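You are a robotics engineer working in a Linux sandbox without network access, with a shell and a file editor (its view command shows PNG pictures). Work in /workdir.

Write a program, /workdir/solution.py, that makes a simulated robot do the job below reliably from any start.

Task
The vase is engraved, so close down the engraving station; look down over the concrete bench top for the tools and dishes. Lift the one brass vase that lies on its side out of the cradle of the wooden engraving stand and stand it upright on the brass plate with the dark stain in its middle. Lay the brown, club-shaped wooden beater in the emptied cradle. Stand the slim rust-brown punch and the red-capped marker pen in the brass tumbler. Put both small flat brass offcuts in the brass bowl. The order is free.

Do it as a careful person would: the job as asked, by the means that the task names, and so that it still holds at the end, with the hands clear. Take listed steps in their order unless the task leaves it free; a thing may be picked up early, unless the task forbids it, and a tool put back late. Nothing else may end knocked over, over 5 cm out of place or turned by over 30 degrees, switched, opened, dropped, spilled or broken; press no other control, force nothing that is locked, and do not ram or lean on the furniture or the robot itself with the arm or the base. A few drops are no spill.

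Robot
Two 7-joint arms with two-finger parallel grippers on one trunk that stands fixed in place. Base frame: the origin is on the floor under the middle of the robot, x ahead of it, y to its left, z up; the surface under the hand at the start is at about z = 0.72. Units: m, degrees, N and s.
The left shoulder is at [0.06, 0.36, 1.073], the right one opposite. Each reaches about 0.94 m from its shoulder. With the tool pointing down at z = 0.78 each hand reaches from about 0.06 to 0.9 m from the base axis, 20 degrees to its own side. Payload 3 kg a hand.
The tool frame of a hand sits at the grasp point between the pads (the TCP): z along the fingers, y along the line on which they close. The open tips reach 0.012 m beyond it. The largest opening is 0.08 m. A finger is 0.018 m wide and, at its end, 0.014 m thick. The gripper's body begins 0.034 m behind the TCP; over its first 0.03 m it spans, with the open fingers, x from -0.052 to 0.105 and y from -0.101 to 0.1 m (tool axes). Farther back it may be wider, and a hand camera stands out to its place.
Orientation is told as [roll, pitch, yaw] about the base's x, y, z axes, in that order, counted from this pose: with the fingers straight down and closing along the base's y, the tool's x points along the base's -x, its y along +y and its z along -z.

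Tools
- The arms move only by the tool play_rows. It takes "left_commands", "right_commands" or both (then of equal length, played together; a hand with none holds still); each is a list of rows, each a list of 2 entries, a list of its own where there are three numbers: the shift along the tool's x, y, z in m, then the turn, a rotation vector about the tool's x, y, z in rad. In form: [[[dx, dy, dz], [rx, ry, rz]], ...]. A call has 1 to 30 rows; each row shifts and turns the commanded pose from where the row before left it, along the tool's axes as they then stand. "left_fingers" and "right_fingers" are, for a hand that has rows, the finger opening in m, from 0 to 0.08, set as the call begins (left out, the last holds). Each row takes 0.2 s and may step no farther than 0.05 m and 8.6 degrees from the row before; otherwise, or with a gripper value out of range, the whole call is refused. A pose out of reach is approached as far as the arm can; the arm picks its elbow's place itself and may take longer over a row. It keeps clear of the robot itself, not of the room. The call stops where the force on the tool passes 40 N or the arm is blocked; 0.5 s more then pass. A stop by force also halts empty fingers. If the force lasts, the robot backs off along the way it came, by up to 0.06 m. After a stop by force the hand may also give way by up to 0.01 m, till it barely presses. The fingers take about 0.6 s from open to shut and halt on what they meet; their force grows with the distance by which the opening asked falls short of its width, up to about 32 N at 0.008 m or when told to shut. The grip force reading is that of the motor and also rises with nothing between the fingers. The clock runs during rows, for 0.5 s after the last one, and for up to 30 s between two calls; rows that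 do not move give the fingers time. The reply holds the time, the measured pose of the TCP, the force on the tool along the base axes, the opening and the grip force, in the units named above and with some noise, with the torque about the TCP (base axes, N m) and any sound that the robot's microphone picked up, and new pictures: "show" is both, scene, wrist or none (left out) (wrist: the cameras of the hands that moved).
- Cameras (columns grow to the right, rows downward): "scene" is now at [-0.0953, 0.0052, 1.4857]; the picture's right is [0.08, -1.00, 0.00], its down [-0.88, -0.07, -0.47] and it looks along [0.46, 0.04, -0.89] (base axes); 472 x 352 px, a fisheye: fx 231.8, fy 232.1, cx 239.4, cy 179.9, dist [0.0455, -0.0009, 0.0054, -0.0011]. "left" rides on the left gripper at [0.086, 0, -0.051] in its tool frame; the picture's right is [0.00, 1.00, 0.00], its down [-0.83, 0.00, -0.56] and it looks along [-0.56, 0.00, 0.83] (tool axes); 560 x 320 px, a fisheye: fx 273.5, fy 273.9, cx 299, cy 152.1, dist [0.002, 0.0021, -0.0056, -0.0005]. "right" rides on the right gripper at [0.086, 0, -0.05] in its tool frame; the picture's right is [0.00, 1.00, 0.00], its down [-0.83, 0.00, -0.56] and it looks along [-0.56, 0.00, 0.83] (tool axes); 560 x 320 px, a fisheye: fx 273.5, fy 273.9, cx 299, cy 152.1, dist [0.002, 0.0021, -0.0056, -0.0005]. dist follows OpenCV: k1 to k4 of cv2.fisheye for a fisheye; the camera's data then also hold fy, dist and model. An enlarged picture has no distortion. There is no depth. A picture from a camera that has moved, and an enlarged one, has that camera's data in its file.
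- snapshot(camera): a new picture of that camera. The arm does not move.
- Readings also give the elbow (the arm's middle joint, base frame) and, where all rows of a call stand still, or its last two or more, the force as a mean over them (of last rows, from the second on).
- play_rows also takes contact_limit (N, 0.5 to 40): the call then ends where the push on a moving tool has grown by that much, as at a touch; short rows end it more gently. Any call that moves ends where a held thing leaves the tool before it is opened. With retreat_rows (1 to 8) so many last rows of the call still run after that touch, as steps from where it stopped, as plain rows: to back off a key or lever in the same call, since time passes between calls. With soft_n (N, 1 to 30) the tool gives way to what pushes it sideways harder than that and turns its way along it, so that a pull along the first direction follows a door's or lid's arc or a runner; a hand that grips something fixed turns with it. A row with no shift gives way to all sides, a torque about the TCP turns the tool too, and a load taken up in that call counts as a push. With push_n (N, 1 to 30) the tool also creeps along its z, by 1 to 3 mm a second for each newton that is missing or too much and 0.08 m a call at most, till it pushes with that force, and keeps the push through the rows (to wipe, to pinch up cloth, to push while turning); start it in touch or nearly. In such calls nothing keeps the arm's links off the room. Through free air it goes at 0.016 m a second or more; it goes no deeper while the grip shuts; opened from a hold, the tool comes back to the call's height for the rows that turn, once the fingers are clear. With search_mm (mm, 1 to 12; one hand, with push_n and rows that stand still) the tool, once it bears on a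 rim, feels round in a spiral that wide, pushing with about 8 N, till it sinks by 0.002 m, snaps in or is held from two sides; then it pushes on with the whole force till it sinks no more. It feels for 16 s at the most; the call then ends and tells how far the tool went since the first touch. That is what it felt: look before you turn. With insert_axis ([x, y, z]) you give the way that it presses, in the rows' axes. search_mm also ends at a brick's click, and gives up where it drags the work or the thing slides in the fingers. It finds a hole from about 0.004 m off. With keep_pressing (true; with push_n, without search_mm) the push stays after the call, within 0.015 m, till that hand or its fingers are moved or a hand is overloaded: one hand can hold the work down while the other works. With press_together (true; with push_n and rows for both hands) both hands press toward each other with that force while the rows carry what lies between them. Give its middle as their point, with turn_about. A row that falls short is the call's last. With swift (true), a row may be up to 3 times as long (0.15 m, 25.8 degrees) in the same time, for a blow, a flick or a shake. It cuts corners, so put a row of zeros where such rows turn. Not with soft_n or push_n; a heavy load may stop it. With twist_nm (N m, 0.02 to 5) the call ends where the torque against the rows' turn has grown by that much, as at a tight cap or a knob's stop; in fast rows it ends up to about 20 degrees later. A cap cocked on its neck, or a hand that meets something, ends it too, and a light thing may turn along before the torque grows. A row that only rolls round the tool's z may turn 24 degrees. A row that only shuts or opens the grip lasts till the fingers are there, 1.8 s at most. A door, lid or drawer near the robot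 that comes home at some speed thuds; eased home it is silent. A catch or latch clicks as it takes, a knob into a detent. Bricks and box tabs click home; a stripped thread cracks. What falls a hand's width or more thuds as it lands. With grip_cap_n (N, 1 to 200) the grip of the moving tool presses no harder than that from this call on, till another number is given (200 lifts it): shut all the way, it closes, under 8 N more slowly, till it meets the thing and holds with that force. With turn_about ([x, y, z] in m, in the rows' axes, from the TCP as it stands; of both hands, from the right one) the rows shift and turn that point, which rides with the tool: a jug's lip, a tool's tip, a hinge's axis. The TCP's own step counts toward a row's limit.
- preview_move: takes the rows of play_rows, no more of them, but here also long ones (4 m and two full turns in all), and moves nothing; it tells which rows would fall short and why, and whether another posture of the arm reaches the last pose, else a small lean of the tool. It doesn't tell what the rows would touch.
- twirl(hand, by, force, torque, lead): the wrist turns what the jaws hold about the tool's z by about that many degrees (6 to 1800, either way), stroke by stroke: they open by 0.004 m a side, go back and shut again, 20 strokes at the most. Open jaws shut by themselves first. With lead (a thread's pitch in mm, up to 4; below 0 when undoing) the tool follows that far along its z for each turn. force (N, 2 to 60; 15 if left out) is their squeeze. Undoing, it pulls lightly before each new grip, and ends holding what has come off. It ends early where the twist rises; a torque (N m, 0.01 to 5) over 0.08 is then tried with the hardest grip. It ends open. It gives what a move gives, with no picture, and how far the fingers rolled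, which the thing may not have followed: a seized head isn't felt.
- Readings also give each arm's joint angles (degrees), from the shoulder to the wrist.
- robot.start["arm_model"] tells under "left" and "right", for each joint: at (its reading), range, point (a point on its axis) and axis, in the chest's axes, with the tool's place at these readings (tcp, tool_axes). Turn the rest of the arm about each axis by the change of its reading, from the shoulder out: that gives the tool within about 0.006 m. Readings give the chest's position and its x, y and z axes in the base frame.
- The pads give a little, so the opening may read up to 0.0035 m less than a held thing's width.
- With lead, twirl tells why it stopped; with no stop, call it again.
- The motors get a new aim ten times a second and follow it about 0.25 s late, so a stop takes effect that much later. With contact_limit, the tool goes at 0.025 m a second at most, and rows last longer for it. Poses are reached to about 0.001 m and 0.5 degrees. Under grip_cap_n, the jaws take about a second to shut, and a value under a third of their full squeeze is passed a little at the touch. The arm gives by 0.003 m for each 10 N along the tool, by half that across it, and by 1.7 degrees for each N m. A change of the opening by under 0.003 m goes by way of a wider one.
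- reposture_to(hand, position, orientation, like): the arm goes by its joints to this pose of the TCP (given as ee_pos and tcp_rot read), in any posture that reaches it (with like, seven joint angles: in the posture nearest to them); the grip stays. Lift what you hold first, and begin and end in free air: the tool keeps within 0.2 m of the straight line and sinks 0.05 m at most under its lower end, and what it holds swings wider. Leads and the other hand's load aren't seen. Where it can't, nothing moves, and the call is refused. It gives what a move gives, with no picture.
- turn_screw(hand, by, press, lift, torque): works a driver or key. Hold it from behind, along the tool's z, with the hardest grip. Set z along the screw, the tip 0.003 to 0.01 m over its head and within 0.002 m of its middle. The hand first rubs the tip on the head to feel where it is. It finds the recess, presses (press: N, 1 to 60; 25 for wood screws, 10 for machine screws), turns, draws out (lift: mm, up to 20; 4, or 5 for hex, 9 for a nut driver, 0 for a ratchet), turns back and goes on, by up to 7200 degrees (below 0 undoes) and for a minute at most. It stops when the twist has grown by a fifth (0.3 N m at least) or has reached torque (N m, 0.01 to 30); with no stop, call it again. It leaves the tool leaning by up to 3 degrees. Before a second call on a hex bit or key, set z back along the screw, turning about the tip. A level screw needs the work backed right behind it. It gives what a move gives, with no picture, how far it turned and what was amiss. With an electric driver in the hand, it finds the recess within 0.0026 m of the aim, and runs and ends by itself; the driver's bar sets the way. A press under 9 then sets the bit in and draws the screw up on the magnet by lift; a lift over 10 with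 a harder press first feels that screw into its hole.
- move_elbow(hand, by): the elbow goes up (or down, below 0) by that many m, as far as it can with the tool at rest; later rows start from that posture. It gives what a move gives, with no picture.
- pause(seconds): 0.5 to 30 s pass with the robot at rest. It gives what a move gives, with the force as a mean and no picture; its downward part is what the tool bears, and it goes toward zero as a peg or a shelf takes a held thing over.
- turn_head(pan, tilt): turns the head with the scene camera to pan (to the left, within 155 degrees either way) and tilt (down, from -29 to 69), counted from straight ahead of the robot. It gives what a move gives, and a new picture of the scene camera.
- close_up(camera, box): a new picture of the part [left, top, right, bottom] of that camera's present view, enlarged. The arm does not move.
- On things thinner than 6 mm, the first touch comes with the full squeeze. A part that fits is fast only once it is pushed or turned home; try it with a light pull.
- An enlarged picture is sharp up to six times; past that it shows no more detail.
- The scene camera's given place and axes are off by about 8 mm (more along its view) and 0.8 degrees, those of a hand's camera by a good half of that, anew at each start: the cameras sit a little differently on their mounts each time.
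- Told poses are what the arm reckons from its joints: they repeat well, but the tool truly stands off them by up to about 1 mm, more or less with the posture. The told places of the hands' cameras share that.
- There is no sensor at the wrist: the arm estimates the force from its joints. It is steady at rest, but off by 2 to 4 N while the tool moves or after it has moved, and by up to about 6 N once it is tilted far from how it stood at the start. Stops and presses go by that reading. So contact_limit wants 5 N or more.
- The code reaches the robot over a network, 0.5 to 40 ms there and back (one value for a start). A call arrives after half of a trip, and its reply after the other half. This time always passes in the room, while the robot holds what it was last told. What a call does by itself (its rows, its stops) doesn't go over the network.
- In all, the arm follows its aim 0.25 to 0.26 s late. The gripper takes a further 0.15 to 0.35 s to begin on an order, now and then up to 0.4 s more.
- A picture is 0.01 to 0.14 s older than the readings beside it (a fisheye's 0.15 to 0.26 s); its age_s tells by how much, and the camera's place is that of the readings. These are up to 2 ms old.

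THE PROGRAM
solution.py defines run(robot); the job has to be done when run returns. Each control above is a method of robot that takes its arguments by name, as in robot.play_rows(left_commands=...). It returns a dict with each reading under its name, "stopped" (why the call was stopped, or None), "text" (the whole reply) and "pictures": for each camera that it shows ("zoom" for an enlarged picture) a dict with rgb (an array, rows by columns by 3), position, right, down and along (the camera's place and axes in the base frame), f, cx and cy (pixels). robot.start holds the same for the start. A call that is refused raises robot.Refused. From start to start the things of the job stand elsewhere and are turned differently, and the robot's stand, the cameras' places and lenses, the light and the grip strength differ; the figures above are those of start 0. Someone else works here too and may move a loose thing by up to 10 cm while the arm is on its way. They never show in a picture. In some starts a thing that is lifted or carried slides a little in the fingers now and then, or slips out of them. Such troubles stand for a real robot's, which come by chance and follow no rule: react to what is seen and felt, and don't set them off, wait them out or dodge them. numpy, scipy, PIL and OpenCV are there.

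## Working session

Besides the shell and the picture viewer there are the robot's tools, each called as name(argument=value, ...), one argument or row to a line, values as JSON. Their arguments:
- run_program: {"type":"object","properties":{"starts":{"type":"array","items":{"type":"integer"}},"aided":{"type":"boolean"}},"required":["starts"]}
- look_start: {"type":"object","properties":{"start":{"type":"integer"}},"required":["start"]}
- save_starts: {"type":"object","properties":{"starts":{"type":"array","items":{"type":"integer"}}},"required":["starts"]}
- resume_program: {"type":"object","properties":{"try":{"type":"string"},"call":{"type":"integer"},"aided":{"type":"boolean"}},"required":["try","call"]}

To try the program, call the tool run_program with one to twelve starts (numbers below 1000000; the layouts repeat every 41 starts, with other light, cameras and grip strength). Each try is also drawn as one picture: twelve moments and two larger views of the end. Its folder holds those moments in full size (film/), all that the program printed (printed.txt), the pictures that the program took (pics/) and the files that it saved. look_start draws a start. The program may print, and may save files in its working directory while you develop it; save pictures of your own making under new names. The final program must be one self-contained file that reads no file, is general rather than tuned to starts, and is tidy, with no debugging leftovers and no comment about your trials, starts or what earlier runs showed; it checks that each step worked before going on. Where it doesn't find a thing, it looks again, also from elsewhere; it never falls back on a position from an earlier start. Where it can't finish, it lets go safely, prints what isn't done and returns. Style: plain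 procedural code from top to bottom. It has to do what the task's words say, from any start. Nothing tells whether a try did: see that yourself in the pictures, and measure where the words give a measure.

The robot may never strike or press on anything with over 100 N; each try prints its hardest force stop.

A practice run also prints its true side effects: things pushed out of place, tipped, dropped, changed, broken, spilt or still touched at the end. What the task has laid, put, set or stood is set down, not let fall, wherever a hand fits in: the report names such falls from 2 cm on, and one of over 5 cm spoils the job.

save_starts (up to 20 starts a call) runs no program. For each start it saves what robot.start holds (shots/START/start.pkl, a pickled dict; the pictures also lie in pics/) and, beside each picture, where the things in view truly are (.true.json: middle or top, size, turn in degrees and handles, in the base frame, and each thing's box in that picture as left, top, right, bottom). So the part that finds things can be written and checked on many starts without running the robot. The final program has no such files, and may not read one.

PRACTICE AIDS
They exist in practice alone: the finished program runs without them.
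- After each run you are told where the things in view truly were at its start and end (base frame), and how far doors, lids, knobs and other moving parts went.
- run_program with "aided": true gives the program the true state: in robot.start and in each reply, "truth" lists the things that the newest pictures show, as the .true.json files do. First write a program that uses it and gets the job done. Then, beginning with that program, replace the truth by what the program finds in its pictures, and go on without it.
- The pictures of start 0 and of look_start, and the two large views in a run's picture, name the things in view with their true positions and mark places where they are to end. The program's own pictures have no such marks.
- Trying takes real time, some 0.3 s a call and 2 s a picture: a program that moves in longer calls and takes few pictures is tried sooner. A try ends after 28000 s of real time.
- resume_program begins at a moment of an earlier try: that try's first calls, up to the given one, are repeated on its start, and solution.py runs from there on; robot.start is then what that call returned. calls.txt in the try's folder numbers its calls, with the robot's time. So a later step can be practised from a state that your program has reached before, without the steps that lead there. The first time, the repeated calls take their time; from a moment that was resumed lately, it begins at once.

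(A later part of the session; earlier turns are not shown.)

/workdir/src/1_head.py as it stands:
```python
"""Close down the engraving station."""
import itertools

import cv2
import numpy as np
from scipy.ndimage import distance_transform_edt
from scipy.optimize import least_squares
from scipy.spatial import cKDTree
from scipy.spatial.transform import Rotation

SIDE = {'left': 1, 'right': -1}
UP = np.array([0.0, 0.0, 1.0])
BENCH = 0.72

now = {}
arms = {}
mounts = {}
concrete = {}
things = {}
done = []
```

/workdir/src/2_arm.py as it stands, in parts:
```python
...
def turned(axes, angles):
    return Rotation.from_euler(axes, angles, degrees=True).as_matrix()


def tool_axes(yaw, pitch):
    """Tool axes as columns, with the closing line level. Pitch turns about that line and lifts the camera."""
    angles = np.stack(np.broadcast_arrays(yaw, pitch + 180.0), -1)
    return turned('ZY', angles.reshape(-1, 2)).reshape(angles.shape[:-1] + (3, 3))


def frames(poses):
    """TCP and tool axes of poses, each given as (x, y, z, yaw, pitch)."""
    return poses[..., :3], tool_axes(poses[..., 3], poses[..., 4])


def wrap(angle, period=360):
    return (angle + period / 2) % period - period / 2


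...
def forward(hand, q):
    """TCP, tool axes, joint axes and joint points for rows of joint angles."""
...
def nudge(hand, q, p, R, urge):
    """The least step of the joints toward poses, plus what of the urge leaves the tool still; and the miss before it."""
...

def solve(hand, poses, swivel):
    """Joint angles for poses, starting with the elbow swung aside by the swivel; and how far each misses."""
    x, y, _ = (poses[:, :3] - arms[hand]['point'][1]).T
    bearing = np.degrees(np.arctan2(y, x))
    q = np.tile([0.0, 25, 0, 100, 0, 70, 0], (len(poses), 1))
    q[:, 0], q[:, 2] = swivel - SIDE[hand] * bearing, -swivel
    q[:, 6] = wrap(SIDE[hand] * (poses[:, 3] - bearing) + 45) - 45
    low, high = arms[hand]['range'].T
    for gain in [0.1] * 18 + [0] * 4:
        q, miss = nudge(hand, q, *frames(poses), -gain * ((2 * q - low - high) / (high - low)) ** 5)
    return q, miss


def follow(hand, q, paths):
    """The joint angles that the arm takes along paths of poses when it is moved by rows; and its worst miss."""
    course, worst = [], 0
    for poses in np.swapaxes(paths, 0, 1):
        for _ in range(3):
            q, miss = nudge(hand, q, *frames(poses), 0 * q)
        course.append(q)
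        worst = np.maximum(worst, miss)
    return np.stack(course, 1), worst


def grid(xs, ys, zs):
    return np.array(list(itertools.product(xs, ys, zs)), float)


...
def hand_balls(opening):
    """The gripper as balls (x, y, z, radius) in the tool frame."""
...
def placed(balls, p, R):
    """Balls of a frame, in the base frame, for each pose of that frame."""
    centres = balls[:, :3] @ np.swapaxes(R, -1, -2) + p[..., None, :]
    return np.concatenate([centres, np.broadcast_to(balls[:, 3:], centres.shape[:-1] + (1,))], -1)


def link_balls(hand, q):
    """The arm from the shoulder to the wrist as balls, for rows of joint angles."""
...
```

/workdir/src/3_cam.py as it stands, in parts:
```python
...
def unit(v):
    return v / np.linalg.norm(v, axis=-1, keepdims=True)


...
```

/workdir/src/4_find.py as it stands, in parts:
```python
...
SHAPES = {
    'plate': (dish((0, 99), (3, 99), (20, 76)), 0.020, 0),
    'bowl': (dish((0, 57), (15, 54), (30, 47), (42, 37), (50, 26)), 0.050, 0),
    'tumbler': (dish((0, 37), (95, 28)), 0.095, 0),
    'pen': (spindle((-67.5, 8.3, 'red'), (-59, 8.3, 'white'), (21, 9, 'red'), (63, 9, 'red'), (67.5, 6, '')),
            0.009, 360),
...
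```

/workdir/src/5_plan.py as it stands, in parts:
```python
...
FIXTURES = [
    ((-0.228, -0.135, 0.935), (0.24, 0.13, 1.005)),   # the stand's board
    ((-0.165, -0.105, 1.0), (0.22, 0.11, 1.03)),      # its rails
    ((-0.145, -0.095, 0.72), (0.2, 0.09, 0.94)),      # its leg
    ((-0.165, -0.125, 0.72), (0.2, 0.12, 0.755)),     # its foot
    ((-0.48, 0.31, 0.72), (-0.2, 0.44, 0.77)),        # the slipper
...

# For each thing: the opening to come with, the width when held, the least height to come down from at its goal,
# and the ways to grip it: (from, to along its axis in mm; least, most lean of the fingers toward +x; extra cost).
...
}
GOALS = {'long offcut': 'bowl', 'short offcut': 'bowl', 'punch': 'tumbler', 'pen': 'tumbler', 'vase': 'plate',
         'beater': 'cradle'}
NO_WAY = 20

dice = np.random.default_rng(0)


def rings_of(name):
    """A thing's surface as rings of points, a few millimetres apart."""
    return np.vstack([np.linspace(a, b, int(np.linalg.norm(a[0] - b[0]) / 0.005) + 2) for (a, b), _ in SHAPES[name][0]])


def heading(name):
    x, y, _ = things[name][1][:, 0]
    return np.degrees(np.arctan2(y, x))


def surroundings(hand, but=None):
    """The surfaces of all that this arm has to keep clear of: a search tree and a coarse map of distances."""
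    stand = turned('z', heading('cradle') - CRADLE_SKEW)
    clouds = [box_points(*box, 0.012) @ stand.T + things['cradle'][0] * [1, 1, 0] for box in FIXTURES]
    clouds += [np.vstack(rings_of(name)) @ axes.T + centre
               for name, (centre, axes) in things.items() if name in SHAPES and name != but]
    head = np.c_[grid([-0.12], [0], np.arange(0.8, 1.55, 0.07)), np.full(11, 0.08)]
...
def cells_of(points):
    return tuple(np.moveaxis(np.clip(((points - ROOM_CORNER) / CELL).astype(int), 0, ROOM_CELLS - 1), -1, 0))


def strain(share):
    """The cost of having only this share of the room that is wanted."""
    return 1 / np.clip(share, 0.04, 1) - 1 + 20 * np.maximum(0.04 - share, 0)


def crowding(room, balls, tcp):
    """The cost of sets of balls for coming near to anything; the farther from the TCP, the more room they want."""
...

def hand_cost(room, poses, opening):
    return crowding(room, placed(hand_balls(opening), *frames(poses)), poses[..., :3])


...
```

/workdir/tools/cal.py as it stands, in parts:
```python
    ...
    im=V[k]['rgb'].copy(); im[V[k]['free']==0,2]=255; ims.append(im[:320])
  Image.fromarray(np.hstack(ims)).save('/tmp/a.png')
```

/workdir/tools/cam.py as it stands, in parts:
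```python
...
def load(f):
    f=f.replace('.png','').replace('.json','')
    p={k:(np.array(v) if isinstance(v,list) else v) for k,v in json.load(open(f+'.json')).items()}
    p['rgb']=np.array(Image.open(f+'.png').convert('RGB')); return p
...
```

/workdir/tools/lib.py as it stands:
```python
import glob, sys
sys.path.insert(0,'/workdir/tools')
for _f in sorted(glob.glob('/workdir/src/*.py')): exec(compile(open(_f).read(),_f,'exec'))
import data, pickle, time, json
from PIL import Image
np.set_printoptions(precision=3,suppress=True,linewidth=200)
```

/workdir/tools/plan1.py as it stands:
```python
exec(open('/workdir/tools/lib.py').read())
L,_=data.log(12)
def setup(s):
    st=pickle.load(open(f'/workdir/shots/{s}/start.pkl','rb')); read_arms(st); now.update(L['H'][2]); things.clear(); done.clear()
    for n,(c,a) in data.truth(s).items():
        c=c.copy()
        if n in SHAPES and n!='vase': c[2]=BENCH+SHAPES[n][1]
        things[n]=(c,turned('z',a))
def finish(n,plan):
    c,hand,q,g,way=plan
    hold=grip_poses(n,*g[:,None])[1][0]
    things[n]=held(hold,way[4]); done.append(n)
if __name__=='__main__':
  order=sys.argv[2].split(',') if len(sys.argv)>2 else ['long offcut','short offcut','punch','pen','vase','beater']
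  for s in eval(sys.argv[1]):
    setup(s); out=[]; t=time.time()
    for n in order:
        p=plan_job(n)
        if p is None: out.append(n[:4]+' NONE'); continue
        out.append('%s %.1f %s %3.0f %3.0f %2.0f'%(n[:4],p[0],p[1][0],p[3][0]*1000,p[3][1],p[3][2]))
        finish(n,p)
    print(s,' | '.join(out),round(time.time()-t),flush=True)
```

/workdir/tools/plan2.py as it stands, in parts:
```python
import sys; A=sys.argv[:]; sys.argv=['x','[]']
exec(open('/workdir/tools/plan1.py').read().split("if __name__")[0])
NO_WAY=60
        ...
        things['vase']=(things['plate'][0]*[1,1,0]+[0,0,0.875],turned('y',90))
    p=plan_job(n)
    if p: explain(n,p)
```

```bash
cd /workdir
python3 - <<'E'
s=open('src/2_arm.py').read()
a=s.index('def solve'); b=s.index('def follow')
s=s[:a]+'''def solve(hand, poses):
    """Joint angles for poses, each from another random posture; and how far each misses."""
    x, y, _ = (poses[:, :3] - arms[hand]['point'][1]).T
    bearing = np.degrees(np.arctan2(y, x))
    swivel, twist = dice.uniform(-1, 1, (2, len(poses))) * dice.uniform(0, 1, len(poses)) ** 0.5 * [[100], [150]]
    q = np.tile([0.0, 30, 0, 100, 0, 70, 0], (len(poses), 1))
    q[:, 0], q[:, 2], q[:, 4] = swivel - SIDE[hand] * bearing, -swivel, twist
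    q[:, 6] = wrap(SIDE[hand] * (poses[:, 3] - bearing) - twist + 45) - 45
    low, high = arms[hand]['range'].T
    p, R = frames(poses)
    for gain in [0.1] * 22 + [0] * 4:
        q, miss = nudge(hand, q, p, R, -gain * ((2 * q - low - high) / (high - low)) ** 5)
    return q, miss


'''+s[b:]
s=s.replace('''def grid(''','''def levelled(hand, q):
    """The nearest joint angles at which the fingers close along a level line."""
    for _ in range(3):
        _, R, axes, _ = forward(hand, q)
        slope = np.cross(axes, R[:, None, :, 1])[..., 2]
        q = q - np.degrees(slope * R[:, 2:, 1] / ((slope ** 2).sum(1, keepdims=True) + 0.01))
    return q


def grid(''',1)
open('src/2_arm.py','w').write(s)
s=open('src/1_head.py').read()
s=s.replace("done = []\n","done = []\ndice = np.random.default_rng(0)\n")
open('src/1_head.py','w').write(s)

s=open('src/5_plan.py').read()
a=s.index('# For each thing: the opening'); b=s.index('def rings_of')
s=s[:a]+'''GOALS = {'long offcut': 'bowl', 'short offcut': 'bowl', 'punch': 'tumbler', 'pen': 'tumbler', 'vase': 'plate',
         'beater': 'cradle'}

# For each thing, in m: the opening to come with, its width in the fingers, how high over it the hand comes and
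# leaves, and how high over its goal.
SIZES = {'long offcut': (0.036, 0.016, 0.1, 0.07), 'short offcut': (0.036, 0.016, 0.1, 0.07),
         'punch': (0.03, 0.01, 0.1, 0.115), 'pen': (0.04, 0.018, 0.1, 0.14),
         'vase': (0.06, 0.033, 0.08, 0.05), 'beater': (0.06, 0.034, 0.1, 0.05)}

# Ways to grip: from where to where along the axis (mm), least and most lean of the fingers toward +x, extra cost.
OFFCUT_GRIPS = [(-6, 6, -15, 15, 0), (-16, 16, -35, 35, 0.7)]
GRIPS = {'long offcut': OFFCUT_GRIPS, 'short offcut': OFFCUT_GRIPS,
         'punch': [(-49, -45, 15, 30, 0), (-50, -42, 5, 42, 0.7)],
         'pen': [(-56, -48, 15, 35, 0), (48, 54, -35, -15, 0), (-58, -44, 5, 45, 0.7), (44, 56, -45, -5, 0.7)],
         'vase': [(-42, -42, 28, 28, 0)],
         'beater': [(-35, 15, -28, 28, 0), (-65, 45, -30, 30, 1)]}
SHIFT_GRIPS = {'punch': [(-25, 15, -20, 20, 0), (-50, 26, -42, 42, 1)],
               'pen': [(-25, 25, -20, 20, 0), (-58, 56, -45, 45, 1)],
               'beater': [(-35, 15, -28, 28, 0), (-100, 80, -35, 35, 2)]}
NO_WAY = 20


'''+s[b:]
a=s.index('def hand_cost')
s=s[:a]+'''def hand_cost(room, p, R, opening):
    return crowding(room, placed(hand_balls(opening), p, R), p)


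def arm_cost(room, hand, q):
    """The cost of postures for coming near a joint's limit or the full stretch, and for crowding the links."""
    low, high = arms[hand]['range'].T
    limits = strain(np.minimum(np.minimum(q - low, high - q).min(-1) / 22, (q[..., 3] - 29) / 16))
    rows = q.reshape(-1, 7)
    return limits + crowding(room, link_balls(hand, rows)[:, 2:], forward(hand, rows)[0]).reshape(q.shape[:-1])


def held(holds, p, R):
    """Centre and axes of a thing in the hand. A hold is its centre's x and z and its pitch, in the tool's frame."""
    return p + holds[..., :1] * R[..., 0] + holds[..., 1:2] * R[..., 2], R @ tool_axes(0, holds[..., 2] + 90)


def load_cost(room, name, hold, p, R):
    """The cost of a held thing for crowding, for being high or past the bench's edge, and for swinging over."""
    rings = rings_of(name)[::3]
    middles = rings.mean(1)
    centre, axes = held(hold, p, R)
    cost = crowding(room, placed(np.c_[middles, np.linalg.norm(rings[:, 0] - middles, axis=1)], centre, axes), p)
    cost += 4 * (centre[..., 2] - BENCH) + 30 * np.maximum(things['cradle'][0][0] - 0.53 - centre[..., 0], 0)
    if name == 'vase':
        pitch = np.degrees(np.arctan2(R[..., 2, 0], -R[..., 2, 2]))
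        cost += np.maximum(np.abs(pitch + 15) - 52, 0) / 3
    return cost


def cheapest(count, cost, *arrays):
    """The rows of least cost, of the cost and of each array."""
    order = np.argsort(cost, kind='stable')[:count]
    return [array[order] for array in (cost, *arrays)]


def raised(poses, height):
    return poses + np.multiply.outer(height, [0, 0, 1, 0, 0])


def backed(poses, distance):
    """Poses drawn back along the fingers."""
    return np.concatenate([poses[..., :3] - distance * frames(poses)[1][..., 2], poses[..., 3:]], -1)


def grip_poses(name, grips):
    """Poses and holds for grips of a lying thing: where along it, the lean, and 1 with the camera over +x or -1."""
    along, lean, side = grips.T
    centre, axes = things[name]
    p = centre + np.multiply.outer(along, axes[:, 0])
    tips = 0.012 * np.cos(np.radians(lean)) + 0.009 * np.abs(np.sin(np.radians(lean)))
    p[:, 2] = np.maximum(p[:, 2] + 0.004, centre[2] - SHAPES[name][1] + 0.0012 + tips)
    poses = np.c_[p, heading(name) + 90 * (1 + side), side * lean]
    offset = np.einsum('ni,nij->nj', centre - p, frames(poses)[1])
    return poses, np.c_[offset[:, ::2], side * (90 - lean)]


def goal_poses(name, goal, holds, draws):
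    """Poses that set a held thing down. The draws, from -1 to 1, settle what the goal leaves free."""
    centre = things[goal][0]
    floor = centre * [1, 1, 0] + BENCH * UP
    yaw, end = 180 * draws[:, 0], np.zeros(len(draws))
    ahead = np.c_[np.cos(np.radians(yaw)), np.sin(np.radians(yaw)), end]
    level = wrap(90 - holds[:, 2], 180)
    if goal == 'spot':
        yaw, pitch, point = heading(goal) + 180 * (holds[:, 2] > 0), level, centre + 0.001 * UP
    elif goal == 'cradle':
        yaw, pitch = heading(goal) + 180 * (yaw > 0), level - np.sign(yaw) * (6 + 2 * draws[:, 1])
        point = floor + 0.333 * UP - 0.025 * np.abs(draws[:, 2:]) * things[goal][1][:, 0]
    elif goal == 'bowl':
        pitch = level + 25 * draws[:, 1]
        pile = 0.008 * sum(GOALS[other] == goal for other in done)
        point = floor + (0.016 + np.maximum(pile + 0.008 * np.abs(draws[:, 1:2]), 0.014 * np.abs(draws[:, 2:]))) * UP
    else:
        sense = np.sign(holds[:, 0] * np.sin(np.radians(holds[:, 2])) + holds[:, 1] * np.cos(np.radians(holds[:, 2])))
        end = sense * SHAPES[name][0][-1][0][1, 0, 0]
        pitch, point = wrap(90 * (1 - sense) - holds[:, 2]), floor + (0.004 if goal == 'plate' else 0.008) * UP
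        other = {'pen': 'punch', 'punch': 'pen'}.get(name)
        if other in done:
            aside = unit((centre - things[other][0]) * [1, 1, 0])
            pitch, point = pitch - 6 * ahead @ aside, point + 0.009 * aside
        elif other:
            pitch, point = pitch - 10 * np.sign(pitch), point + 0.011 * np.sign(pitch)[:, None] * ahead
    poses = np.c_[np.zeros((len(draws), 3)), yaw, pitch]
    middle, axes = held(holds, *frames(poses))
    poses[:, :3] = point - middle - end[:, None] * axes[..., 0]
    return poses


def approaches(room, hand, paths, opening, cost, count):
    """Postures from which rows can follow paths of poses: the costs, postures and row numbers of the best."""
    cost = cost + hand_cost(room, *frames(paths), opening).max(1)
    cost, index = cheapest(len(cost) * 2 // 3, cost, np.arange(len(cost)))
    q, miss = solve(hand, paths[index, 0])
    course, worst = follow(hand, q, paths[index, 1:])
    cost += 3000 * np.maximum(miss, worst) + arm_cost(room, hand, np.concatenate([q[:, None], course], 1)).max(1)
    cost += strain(25 / np.abs(course[:, -1] - q).max(1).clip(1))
    return cheapest(count, cost, q, index)


def distance(q, other):
    """The cost of the way between postures."""
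    return np.abs(q - other) @ [0.004, 0.006, 0.004, 0.004, 0.003, 0.003, 0.002]


def plan_route(room, hand, start, end, opening, load=None):
    """A course of postures from start to end, and its cost; a load is (name, hold)."""
    steps = np.linspace(0, 1, 41)
    shares = np.array([np.interp(steps, [0, 0.2, 0.5, 0.8, 1], row) for row in np.eye(5)[1:4]])
    bends = np.zeros((1, 3, 7))
    for spread in (20, 20, 15, 15, 10, 10, 6, 6, 4, 0):
        courses = np.linspace(start, end, len(steps)) + shares.T @ bends
        rows = courses.reshape(-1, 7)
        if load and load[0] in ('vase', 'beater'):
            rows = levelled(hand, rows)
        p, R, _, _ = forward(hand, rows)
        costs = [arm_cost(room, hand, rows), hand_cost(room, p, R, opening)]
        costs += [load_cost(room, *load, p, R)] if load else []
        costs, courses = np.reshape(costs, (len(costs), len(bends), -1)), rows.reshape(courses.shape)
        excess = (costs.max(2) - costs[:, :, [0, -1]].max(2)).sum(0)
        cost = excess + 0.2 * costs.mean(2).sum(0) + distance(courses[:, 1:], courses[:, :-1]).sum(1)
        cost += strain(12 / np.abs(np.diff(courses, axis=1)).max((1, 2)).clip(1))
        cost, excess, bends, courses = cheapest(6, cost, excess, bends, courses)
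        if excess[0] < 0.4 or not spread:
            return cost[0], courses[0]
        kept = len(bends)
        bends = bends[np.arange(120) % kept]
        noise = dice.normal(size=(120, 4, 7)) * dice.uniform(0, spread, (120, 1, 1))
        bends[kept:] += (noise[:, :3] * 0.6 + noise[:, 3:])[kept:]


def plan_goal(room, hand, name, goal, cost, q, holds):
    """The best way to set a thing down from any of some postures: (cost, which posture, draws, course)."""
    _, width, _, drop = SIZES[name]
    which, draws = np.arange(2400) % len(q), dice.uniform(-1, 1, (2400, 3))
    poses = goal_poses(name, goal, holds[which], draws)
    paths = np.stack([raised(poses, drop), raised(poses, drop / 2), poses, backed(poses, 0.07)], 1)
    cost = cost[which] + 0.4 * np.abs(draws[:, 1:]).sum(1) * (goal in ('bowl', 'cradle'))
    cost, ends, index = approaches(room, hand, paths, width + 0.014, cost, 300)
    plans = []
    for _, total, end, i in zip(*cheapest(4, cost + 1.5 * distance(q[which[index]], ends), cost, ends, index)):
        if plans and total + 2 > min(plans)[0] or total > NO_WAY:
            continue
        way, course = plan_route(room, hand, q[which[i]], end, width, (name, holds[which[i]]))
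        plans.append((total + way, which[i], draws[i], course))
    return min(plans, key=lambda plan: plan[0], default=(np.inf, 0, None, None))


def plan_job(name, goal):
    """The best way to take a thing so that it can be set down at a goal: (cost, hand, posture, grip, draws)."""
    opening, _, rise, _ = SIZES[name]
    ways = SHIFT_GRIPS.get(name, GRIPS[name]) if goal == 'spot' else GRIPS[name]
    ways = np.array(ways, float)[np.arange(1800) % len(ways)].T
    side = np.ones(1800) if name == 'vase' else dice.choice([-1.0, 1.0], 1800)
    grips = np.c_[dice.uniform(*ways[:2]) / 1000, dice.uniform(*ways[2:4]), side]
    poses, holds = grip_poses(name, grips)
    paths = np.stack([raised(poses, rise), raised(poses, rise / 2), poses], 1)
    plans = []
    for hand in SIDE:
        room = surroundings(hand, but=name)
        cost = ways[4] + NO_WAY * (name == 'beater') * (poses[:, 4] < -18)
        cost, q, index = approaches(room, hand, paths, opening, cost, 1200)
        usable = cost < min(cost[0] + 6, NO_WAY)
        if usable.any():
            total, best, draws, _ = plan_goal(room, hand, name, goal, cost[usable], q[usable], holds[index[usable]])
            plans.append((total, hand, q[best], grips[index[best]], draws))
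    return min(plans, key=lambda plan: plan[0], default=(np.inf,))
'''
s=s.replace("if plans and total + 2 > min(plans)[0] or total > NO_WAY:","if total + 2 > min([plan[0] for plan in plans] + [NO_WAY]):")
open('src/5_plan.py','w').write(s)
s=open('tools/plan1.py').read()
s=s.replace('''    c,hand,q,g,way=plan
    hold=grip_poses(n,*g[:,None])[1][0]
    things[n]=held(hold,way[4]); done.append(n)''','''    c,hand,q,g,d=plan
    hold=grip_poses(n,g[None])[1]
    things[n]=held(hold[0],*frames(goal_poses(n,GOALS[n],hold,d[None])[0])); done.append(n)''')
s=s.replace("plan_job(n)","plan_job(n,GOALS[n])").replace("if p is None: out.append(n[:4]+' NONE'); continue","if p[0]>NO_WAY:\n            out.append(n[:4]+' NONE')\n            if n=='vase': things['vase']=(things['plate'][0]*[1,1,0]+[0,0,0.875],turned('y',90))\n            continue")
open('tools/plan1.py','w').write(s)
E
(OMP_NUM_THREADS=1 timeout 570 python3 tools/plan1.py "range(0,41,2)" > /tmp/a.txt &  OMP_NUM_THREADS=1 timeout 570 python3 tools/plan1.py "range(1,41,2)" > /tmp/b.txt; wait); sort -n /tmp/a.txt /tmp/b.txt
```

```text
0 long 1.0 l  -2   1 -1 | shor 1.9 l  -4  14  1 | punc NONE | pen 2.3 r  52  -7 -1 | vase 2.3 l -42  28  1 | beat 5.9 l  10 -13 -1 17
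1 long 1.6 l  -1  12 -1 | shor 4.8 l -15  34  1 | punc NONE | pen 1.6 r  50 -33 -1 | vase 4.3 l -42  28  1 | beat 3.4 l -22 -16 -1 15
2 long 5.6 r  -4  33  1 | shor 2.2 l   4   3 -1 | punc 1.1 r -48  18 -1 | pen 1.2 r  54 -17  1 | vase 1.6 r -42  28  1 | beat 2.0 r -34  25  1 19
3 long 6.5 l   6 -33 -1 | shor 1.7 l  -6  -6  1 | punc NONE | pen 1.5 r  49 -17  1 | vase 1.7 r -42  28  1 | beat 1.8 r -34  27  1 21
4 long 6.2 r -13  29  1 | shor 1.9 l  -5   5  1 | punc 7.5 r -44   6  1 | pen 1.8 r  49 -17  1 | vase 3.9 l -42  28  1 | beat 7.6 l   3   6 -1 15
5 long 8.3 l -14  35  1 | shor 3.7 l   6   7 -1 | punc 3.9 r -49  30 -1 | pen 1.4 r  53 -18  1 | vase 1.5 r -42  28  1 | beat 3.0 r  43 -29 -1 16
6 long 1.3 l   1   1 -1 | shor 1.5 l   1   2 -1 | punc NONE | pen 3.3 r -48   5 -1 | vase 5.5 l -42  28  1 | beat 3.0 l -29 -19 -1 16
7 long 2.6 r  -4  15 -1 | shor 2.5 r  -0 -11 -1 | punc 1.5 r -48  29  1 | pen 1.2 r -49  18 -1 | vase 2.0 r -42  28  1 | beat 4.0 r  40 -30 -1 22
8 long 1.5 r  -2  14  1 | shor 2.0 l   2  14 -1 | punc 14.6 r -50   5 -1 | pen 2.0 r  53 -30 -1 | vase 2.4 l -42  28  1 | beat 9.5 l  14 -14 -1 16
9 long 1.0 l   1 -10  1 | shor 1.4 l   2   2  1 | punc NONE | pen 1.3 r  52 -22 -1 | vase 2.3 l -42  28  1 | beat 2.6 l -20 -15 -1 11
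10 long 1.5 l   5  -2  1 | shor 2.0 l   5  -8  1 | punc 10.2 r -50   5  1 | pen 2.3 r -54   7 -1 | vase 3.6 l -42  28  1 | beat 5.5 l -14 -10 -1 15
11 long 1.0 l  -4  -8 -1 | shor 3.6 r   3  -9 -1 | punc 2.0 r -48  22  1 | pen 4.4 r -55   5  1 | vase 2.2 l -42  28  1 | beat 2.7 l -28 -19 -1 14
12 long 1.9 l  -4  15  1 | shor 1.4 l  -4  -0  1 | punc 2.0 r -49  41  1 | pen 1.5 r  53 -19 -1 | vase 3.1 l -42  28  1 | beat 10.6 l  31  -5 -1 14
13 long 1.4 r  -6 -14 -1 | shor 3.3 r  -6  21  1 | punc 1.6 l -47  29  1 | pen 1.3 l -55  21 -1 | vase 2.0 r -42  28  1 | beat 1.9 r -28  22  1 13
14 long 5.6 l  -9  20  1 | shor 1.5 l  -1  -8 -1 | punc 2.1 r -45  17 -1 | pen 1.4 r -52  18 -1 | vase 3.9 l -42  28  1 | beat 8.3 r -63  28  1 25
15 long 1.0 l  -3  -8 -1 | shor 1.8 l  -2 -11 -1 | punc NONE | pen 2.8 l  53 -21 -1 | vase 2.0 l -42  28  1 | beat 2.6 l -35  16 -1 10
16 long 4.0 r  -0  -5 -1 | shor 5.7 r   5  12 -1 | punc 1.4 r -48  18 -1 | pen 1.3 r  53 -16  1 | vase 2.8 l -42  28  1 | beat 3.4 r -61  25  1 22
17 long 3.3 l -13  29  1 | shor 1.9 l   0 -14 -1 | punc 1.2 r -46  22  1 | pen 1.8 r -55  18 -1 | vase 2.4 l -42  28  1 | beat 2.8 l -22  27  1 16
18 long 1.4 l   4 -15 -1 | shor 1.5 l  -0   3  1 | punc NONE | pen 3.5 r -47   5  1 | vase 3.0 l -42  28  1 | beat 2.8 l   4 -15 -1 16
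19 long 6.8 r -14  34  1 | shor 1.8 l  -2  -8 -1 | punc 2.9 r -49   5  1 | pen 2.1 r -48   7 -1 | vase 3.9 l -42  28  1 | beat 5.2 l -23 -20 -1 20
20 long 5.8 l  15   2 -1 | shor 4.1 l  13 -33 -1 | punc 4.9 r -45   5 -1 | pen 1.3 r -55  18 -1 | vase 1.6 r -42  28  1 | beat 8.0 l -46  29  1 22
21 long 2.5 l   3   3 -1 | shor 3.0 l  -5   4 -1 | punc 1.4 r -47  17 -1 | pen 1.8 r  54 -16 -1 | vase 3.6 l -42  28  1 | beat 3.8 l -13  26  1 23
22 long 1.4 l  -5  14 -1 | shor 1.5 l   6   8 -1 | punc 2.1 r -48  21 -1 | pen 1.2 r  49 -16  1 | vase 2.9 l -42  28  1 | beat 3.8 l   3  20  1 18
23 long 1.4 l   3  -6  1 | shor 2.1 l   1 -15 -1 | punc 4.3 r -44   6 -1 | pen 3.6 r -56  28 -1 | vase 2.5 l -42  28  1 | beat 4.6 l -33  21  1 15
24 long 6.2 r  -2  31  1 | shor 1.9 l  -2  13 -1 | punc 5.6 r -45   6  1 | pen 1.9 l -54  32  1 | vase 1.8 r -42  28  1 | beat 5.6 l  21  24  1 18
25 long 4.0 r -12  35  1 | shor 2.2 r  -0   7  1 | punc 3.9 r -45   6  1 | pen 2.7 r -57   6 -1 | vase 1.6 r -42  28  1 | beat 5.0 l -50  12 -1 18
26 long 2.3 l  16 -19  1 | shor 1.6 l   5  -1 -1 | punc 2.4 r -46  15 -1 | pen 2.8 r -53   6 -1 | vase 3.7 l -42  28  1 | beat 2.8 l -18 -15 -1 18
27 long 1.3 l  -0 -13 -1 | shor 1.6 r   1   4  1 | punc NONE | pen NONE | vase 4.8 l -42  28  1 | beat NONE 11
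28 long 1.3 r   1  -6 -1 | shor 1.5 l  -1  -5 -1 | punc 1.9 r -47  26  1 | pen 1.3 l -52  20 -1 | vase 2.4 l -42  28  1 | beat 5.2 l -26 -26 -1 17
29 long 1.1 l  -1   3 -1 | shor 2.6 l   0  14  1 | punc 3.6 r -45  16 -1 | pen 3.8 r -57   7  1 | vase 4.8 l -42  28  1 | beat 7.4 l -26   1 -1 18
30 long 6.5 l  -1  28  1 | shor 1.7 l  -3   6 -1 | punc NONE | pen 4.6 r -56  34  1 | vase 1.8 r -42  28  1 | beat 4.5 l  10 -28 -1 21
31 long 2.6 r  -5  15  1 | shor 3.1 r   0   7  1 | punc 2.7 r -49  17 -1 | pen 1.1 r  50 -20  1 | vase 1.6 r -42  28  1 | beat 2.0 r -26  28  1 25
32 long 1.2 l  -4   0 -1 | shor 1.1 l   0 -10  1 | punc 2.7 r -49  16 -1 | pen 1.4 r -51  15 -1 | vase 2.3 l -42  28  1 | beat 3.0 l   4  14  1 23
33 long 2.9 r   3  14  1 | shor 3.6 l  -4  11  1 | punc 4.4 r -45   5  1 | pen 1.7 r -55  23 -1 | vase 3.8 l -42  28  1 | beat 4.1 l  32 -29 -1 18
34 long 4.5 l  -4 -15  1 | shor 2.6 l   6 -14 -1 | punc 5.8 r -43   5  1 | pen 3.6 r  49  -7  1 | vase 2.8 l -42  28  1 | beat 3.1 l -33 -19 -1 21
35 long 6.5 r  -4  11  1 | shor 2.0 l  -2 -11  1 | punc 1.4 r -48  15 -1 | pen 1.6 r -53  16 -1 | vase 1.8 r -42  28  1 | beat 8.7 l -20   3 -1 23
36 long 5.8 r   2  -8 -1 | shor 2.6 l -15  22  1 | punc 6.4 r -46   6 -1 | pen 1.3 r -54  17 -1 | vase 1.8 r -42  28  1 | beat 7.7 l -16   6 -1 29
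37 long 1.2 l   2   5  1 | shor 1.5 l  -1   0  1 | punc 1.7 r -48  19 -1 | pen 1.3 r  54 -17  1 | vase 4.1 l -42  28  1 | beat 5.5 l -15   4 -1 15
38 long 2.4 l   8 -22 -1 | shor 1.4 l   0   1  1 | punc 3.4 r -48   8  1 | pen 1.4 r  49 -18  1 | vase 1.6 r -42  28  1 | beat 3.7 l -15 -12  1 20
39 long 2.3 l  16 -34 -1 | shor 1.1 l  -4   4  1 | punc NONE | pen 1.2 r -50  22 -1 | vase 4.0 l -42  28  1 | beat 3.7 l  11 -13  1 15
40 long NONE | shor 2.0 r  -3  13  1 | punc NONE | pen 4.5 l -50   7 -1 | vase 2.7 l -42  28  1 | beat 3.9 l  15  16  1 11
```

```bash
cd /workdir; cat > tools/lay.py <<'E'
import sys; A=sys.argv[:]; sys.argv=['x','[]']
exec(open('/workdir/tools/plan1.py').read().split("if __name__")[0])
ims=[]
for s in eval(A[1]):
    setup(s); im=np.full((330,620,3),255,np.uint8); c=things['cradle'][0]
    px=lambda P: np.round(np.c_[(0.45-(P[:,1]-c[1]))*570, (-0.08-(P[:,0]-c[0]))*570]).astype(np.int32)
    for lo,hi in FIXTURES: cv2.rectangle(im,*map(tuple,px(np.array([lo,hi])+c).tolist()),(150,150,150),1)
    cv2.line(im,(0,int(.51*570)),(620,int(.51*570)),(0,0,0))
    for n,(p,R) in things.items():
        if n in SHAPES and n!='vase': cv2.fillConvexPoly(im,cv2.convexHull(px(np.vstack(rings_of(n))@R.T+p)),{'pen':(255,0,0),'punch':(0,0,0),'tumbler':(0,0,255),'beater':(140,70,0)}.get(n,(200,180,0)))
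    cv2.putText(im,str(s),(540,30),0,1,(0,0,0),2); cv2.rectangle(im,(0,0),(619,329),(0,0,0)); ims.append(im)
while len(ims)%3: ims.append(ims[0]*0)
Image.fromarray(np.vstack([np.hstack(ims[i:i+3]) for i in range(0,len(ims),3)])).save('/tmp/a.png')
E
python3 tools/lay.py "[0,1,3,6,9,15,18,27,30,39,40,8]"
```

```text
(no output)
```

View /tmp/a.png

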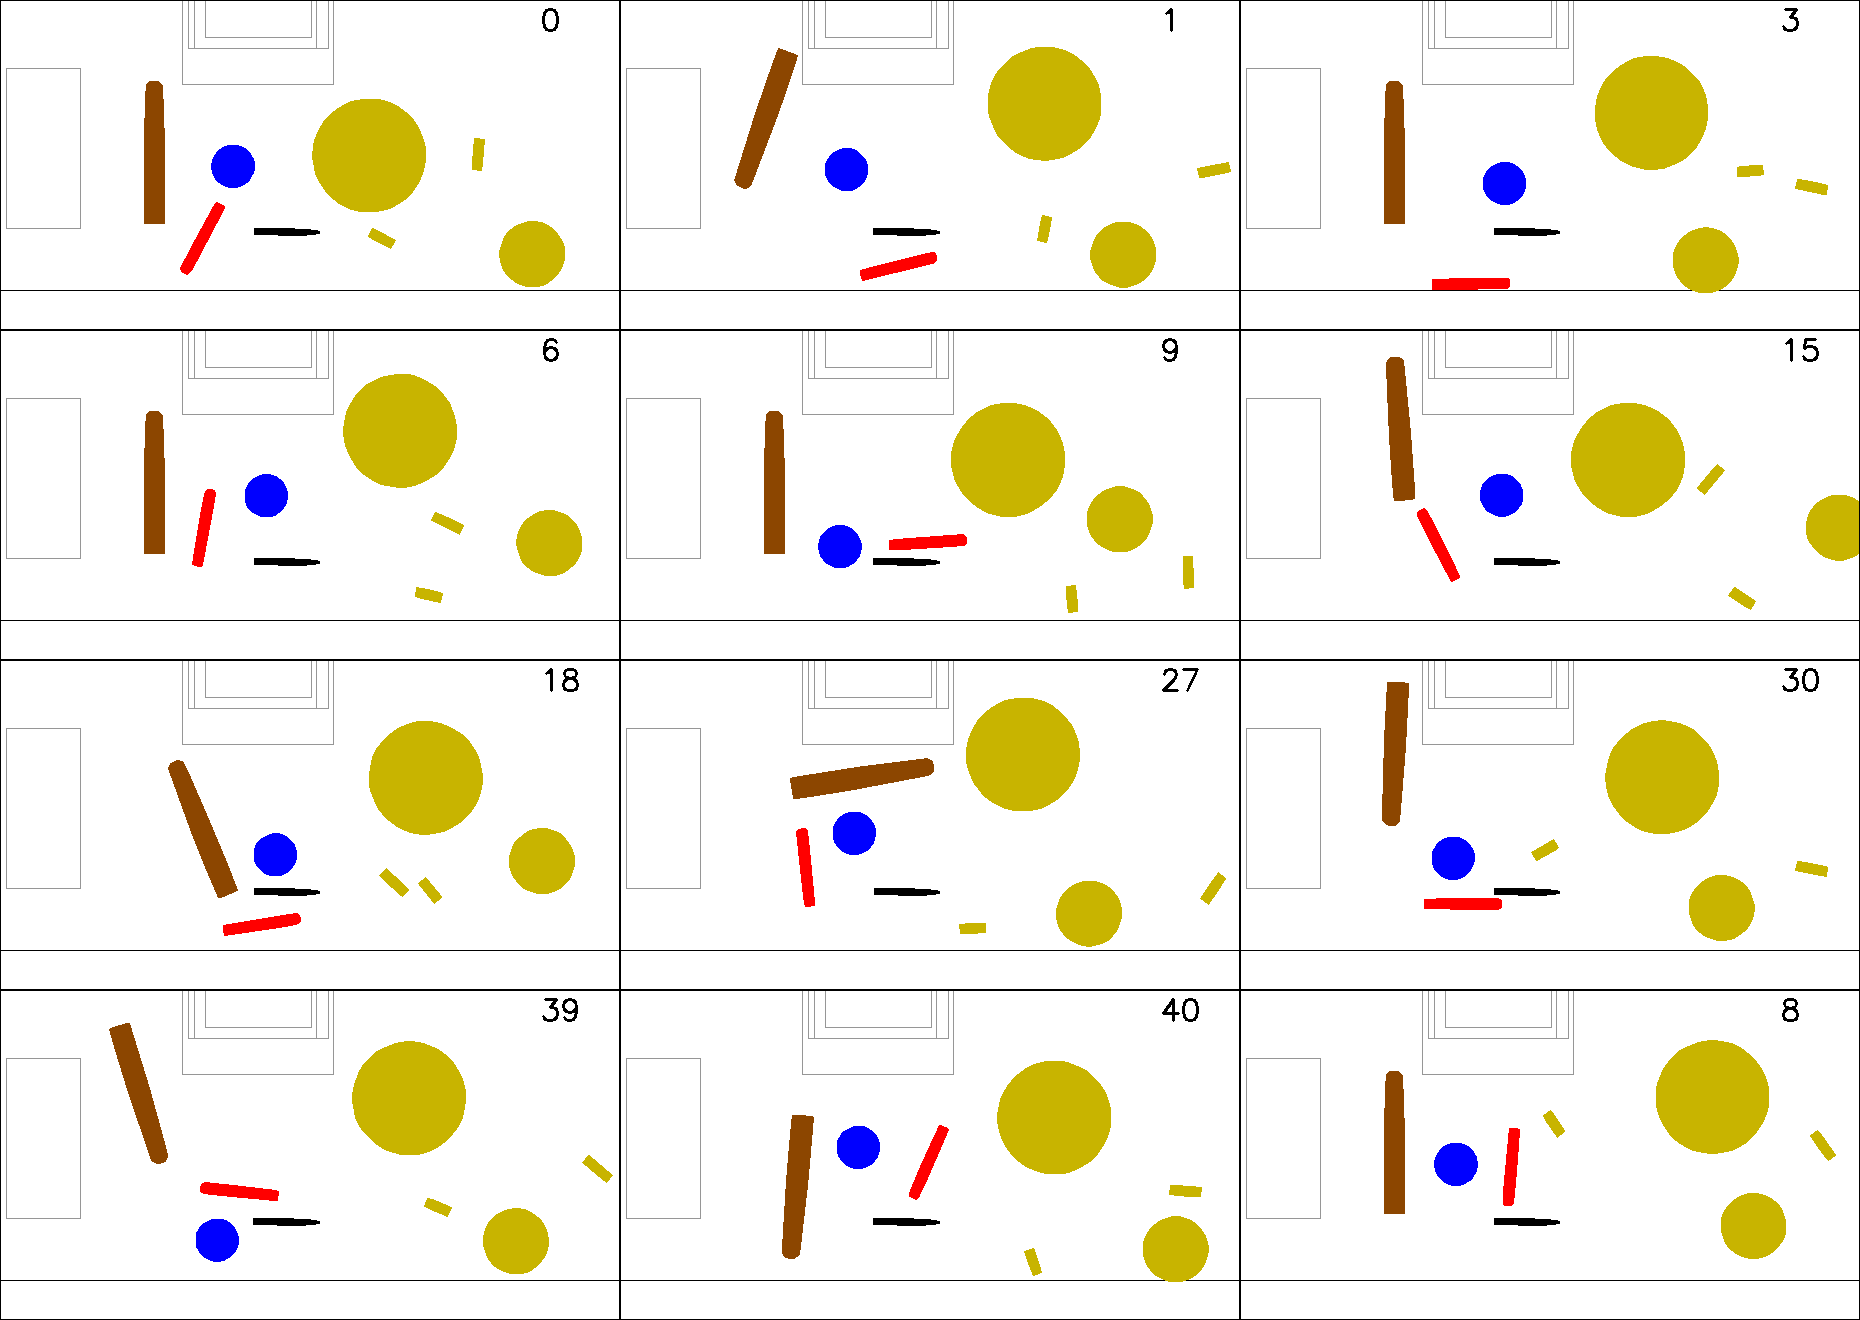

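```bash
cd /workdir; df -h /workdir | tail -1; cat >> src/5_plan.py <<'E'


def plan_shift(name):
    """The best way to lay a thing on a free spot from which its goal can be reached, costed with that second move."""
    coarse = surroundings('left', but=name)[1]
    lying, best = things[name], (np.inf,)
    spots = things['cradle'][0] * [1, 1, 0] + dice.uniform([-0.53, -0.45, 0], [-0.22, 0.24, 0], (1500, 3))
    spots[:, 2] = BENCH + SHAPES[name][1]
    axes = turned('z', dice.uniform(-180, 180, (1500, 1)))
    ends = spots[:, None] + np.linspace(-1, 1, 5)[:, None] * axes[:, None, :, 0] * rings_of(name)[-1, 0, 0]
    cost = strain(coarse[cells_of(ends)].min(1) / 0.06) + strain(coarse[cells_of(ends + 0.1 * UP)].min(1) / 0.14)
    cost += 2 * np.linalg.norm(spots - lying[0], axis=1) + np.abs(spots[:, 1]) + dice.uniform(0, 0.7, 1500)
    cost += 30 * np.maximum(things['cradle'][0][0] - 0.55 - ends[..., 0].min(1), 0)
    for tried, (_, *spot) in enumerate(zip(*cheapest(10, cost, spots, axes))):
        things[name] = things['spot'] = tuple(spot)
        onward = plan_job(name, GOALS[name])[0]
        things[name] = lying
        if onward < min(NO_WAY, best[0]):
            total, *plan = plan_job(name, 'spot')
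            best = min(best, (total + onward, *plan, tuple(spot)), key=lambda plan: plan[0])
        if best[0] < 5 + tried:
            break
    things['spot'] = best[-1]
    return best[:-1] or best


def choose(names):
    """The next move, as (thing, goal, plan): the first easy one in the order given, or else the least hard."""
    options = []
    for name in names:
        plan = plan_job(name, GOALS[name])
        options.append((plan[0], name, GOALS[name], plan, None))
        if plan[0] > 6:
            plan = plan_shift(name)
            options.append((plan[0] - 1, name, 'spot', plan, things['spot']))
        cost, name, goal, plan, things['spot'] = min(options, key=lambda option: option[0])
        if cost < 9:
            break
    return (name, goal, plan) if cost < NO_WAY else None
E
cat > tools/plan3.py <<'E'
import sys; A=sys.argv[:]; sys.argv=['x','[]']
exec(open('/workdir/tools/plan1.py').read().split("if __name__")[0])
for s in eval(A[1]):
    setup(s); out=[]; t=time.time()
    for k in range(12):
        todo=[n for n in GOALS if n not in done and (n!='beater' or 'vase' in done)]
        if not todo: break
        m=choose(todo)
        if m is None: out.append('STUCK '+str(todo)); break
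        n,goal,(c,hand,q,g,d)=m
        hold=grip_poses(n,g[None])[1]
        things[n]=held(hold[0],*frames(goal_poses(n,goal,hold,d[None])[0]))
        if goal!='spot': done.append(n)
        out.append('%s%s %.1f %s %3.0f %3.0f %2.0f'%(n[:4],'>SPOT' if goal=='spot' else '',c,hand[0],g[0]*1000,g[1],g[2]))
    print(s,' | '.join(out),round(time.time()-t),flush=True)
E
(OMP_NUM_THREADS=1 timeout 570 python3 tools/plan3.py "[0,1,3,6,9,15,18,12,14]" > /tmp/a.txt 2>&1 &  OMP_NUM_THREADS=1 timeout 570 python3 tools/plan3.py "[27,30,39,40,8,10,5,35,20]" > /tmp/b.txt 2>&1; wait); sort -n /tmp/a.txt /tmp/b.txt
```

```text
/dev/vda        252G  1.7G   80G   2% /
              ^^^^^^^^^^^^^^
              ^^^^^^^^^^^^^^
    for name, (centre, axes) in things.items() if name in SHAPES and name != but]
    for name, (centre, axes) in things.items() if name in SHAPES and name != but]
    m=choose(todo)
    m=choose(todo)
    plan = plan_job(name, GOALS[name])
    plan = plan_job(name, GOALS[name])
    room = surroundings(hand, but=name)
    room = surroundings(hand, but=name)
  File "/workdir/src/5_plan.py", line 245, in plan_job
  File "/workdir/src/5_plan.py", line 245, in plan_job
  File "/workdir/src/5_plan.py", line 283, in choose
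  File "/workdir/src/5_plan.py", line 283, in choose
  File "/workdir/src/5_plan.py", line 55, in surroundings
  File "/workdir/src/5_plan.py", line 55, in surroundings
  File "/workdir/tools/plan3.py", line 8, in <module>
  File "/workdir/tools/plan3.py", line 8, in <module>
Traceback (most recent call last):
Traceback (most recent call last):
TypeError: cannot unpack non-iterable NoneType object
TypeError: cannot unpack non-iterable NoneType object
```

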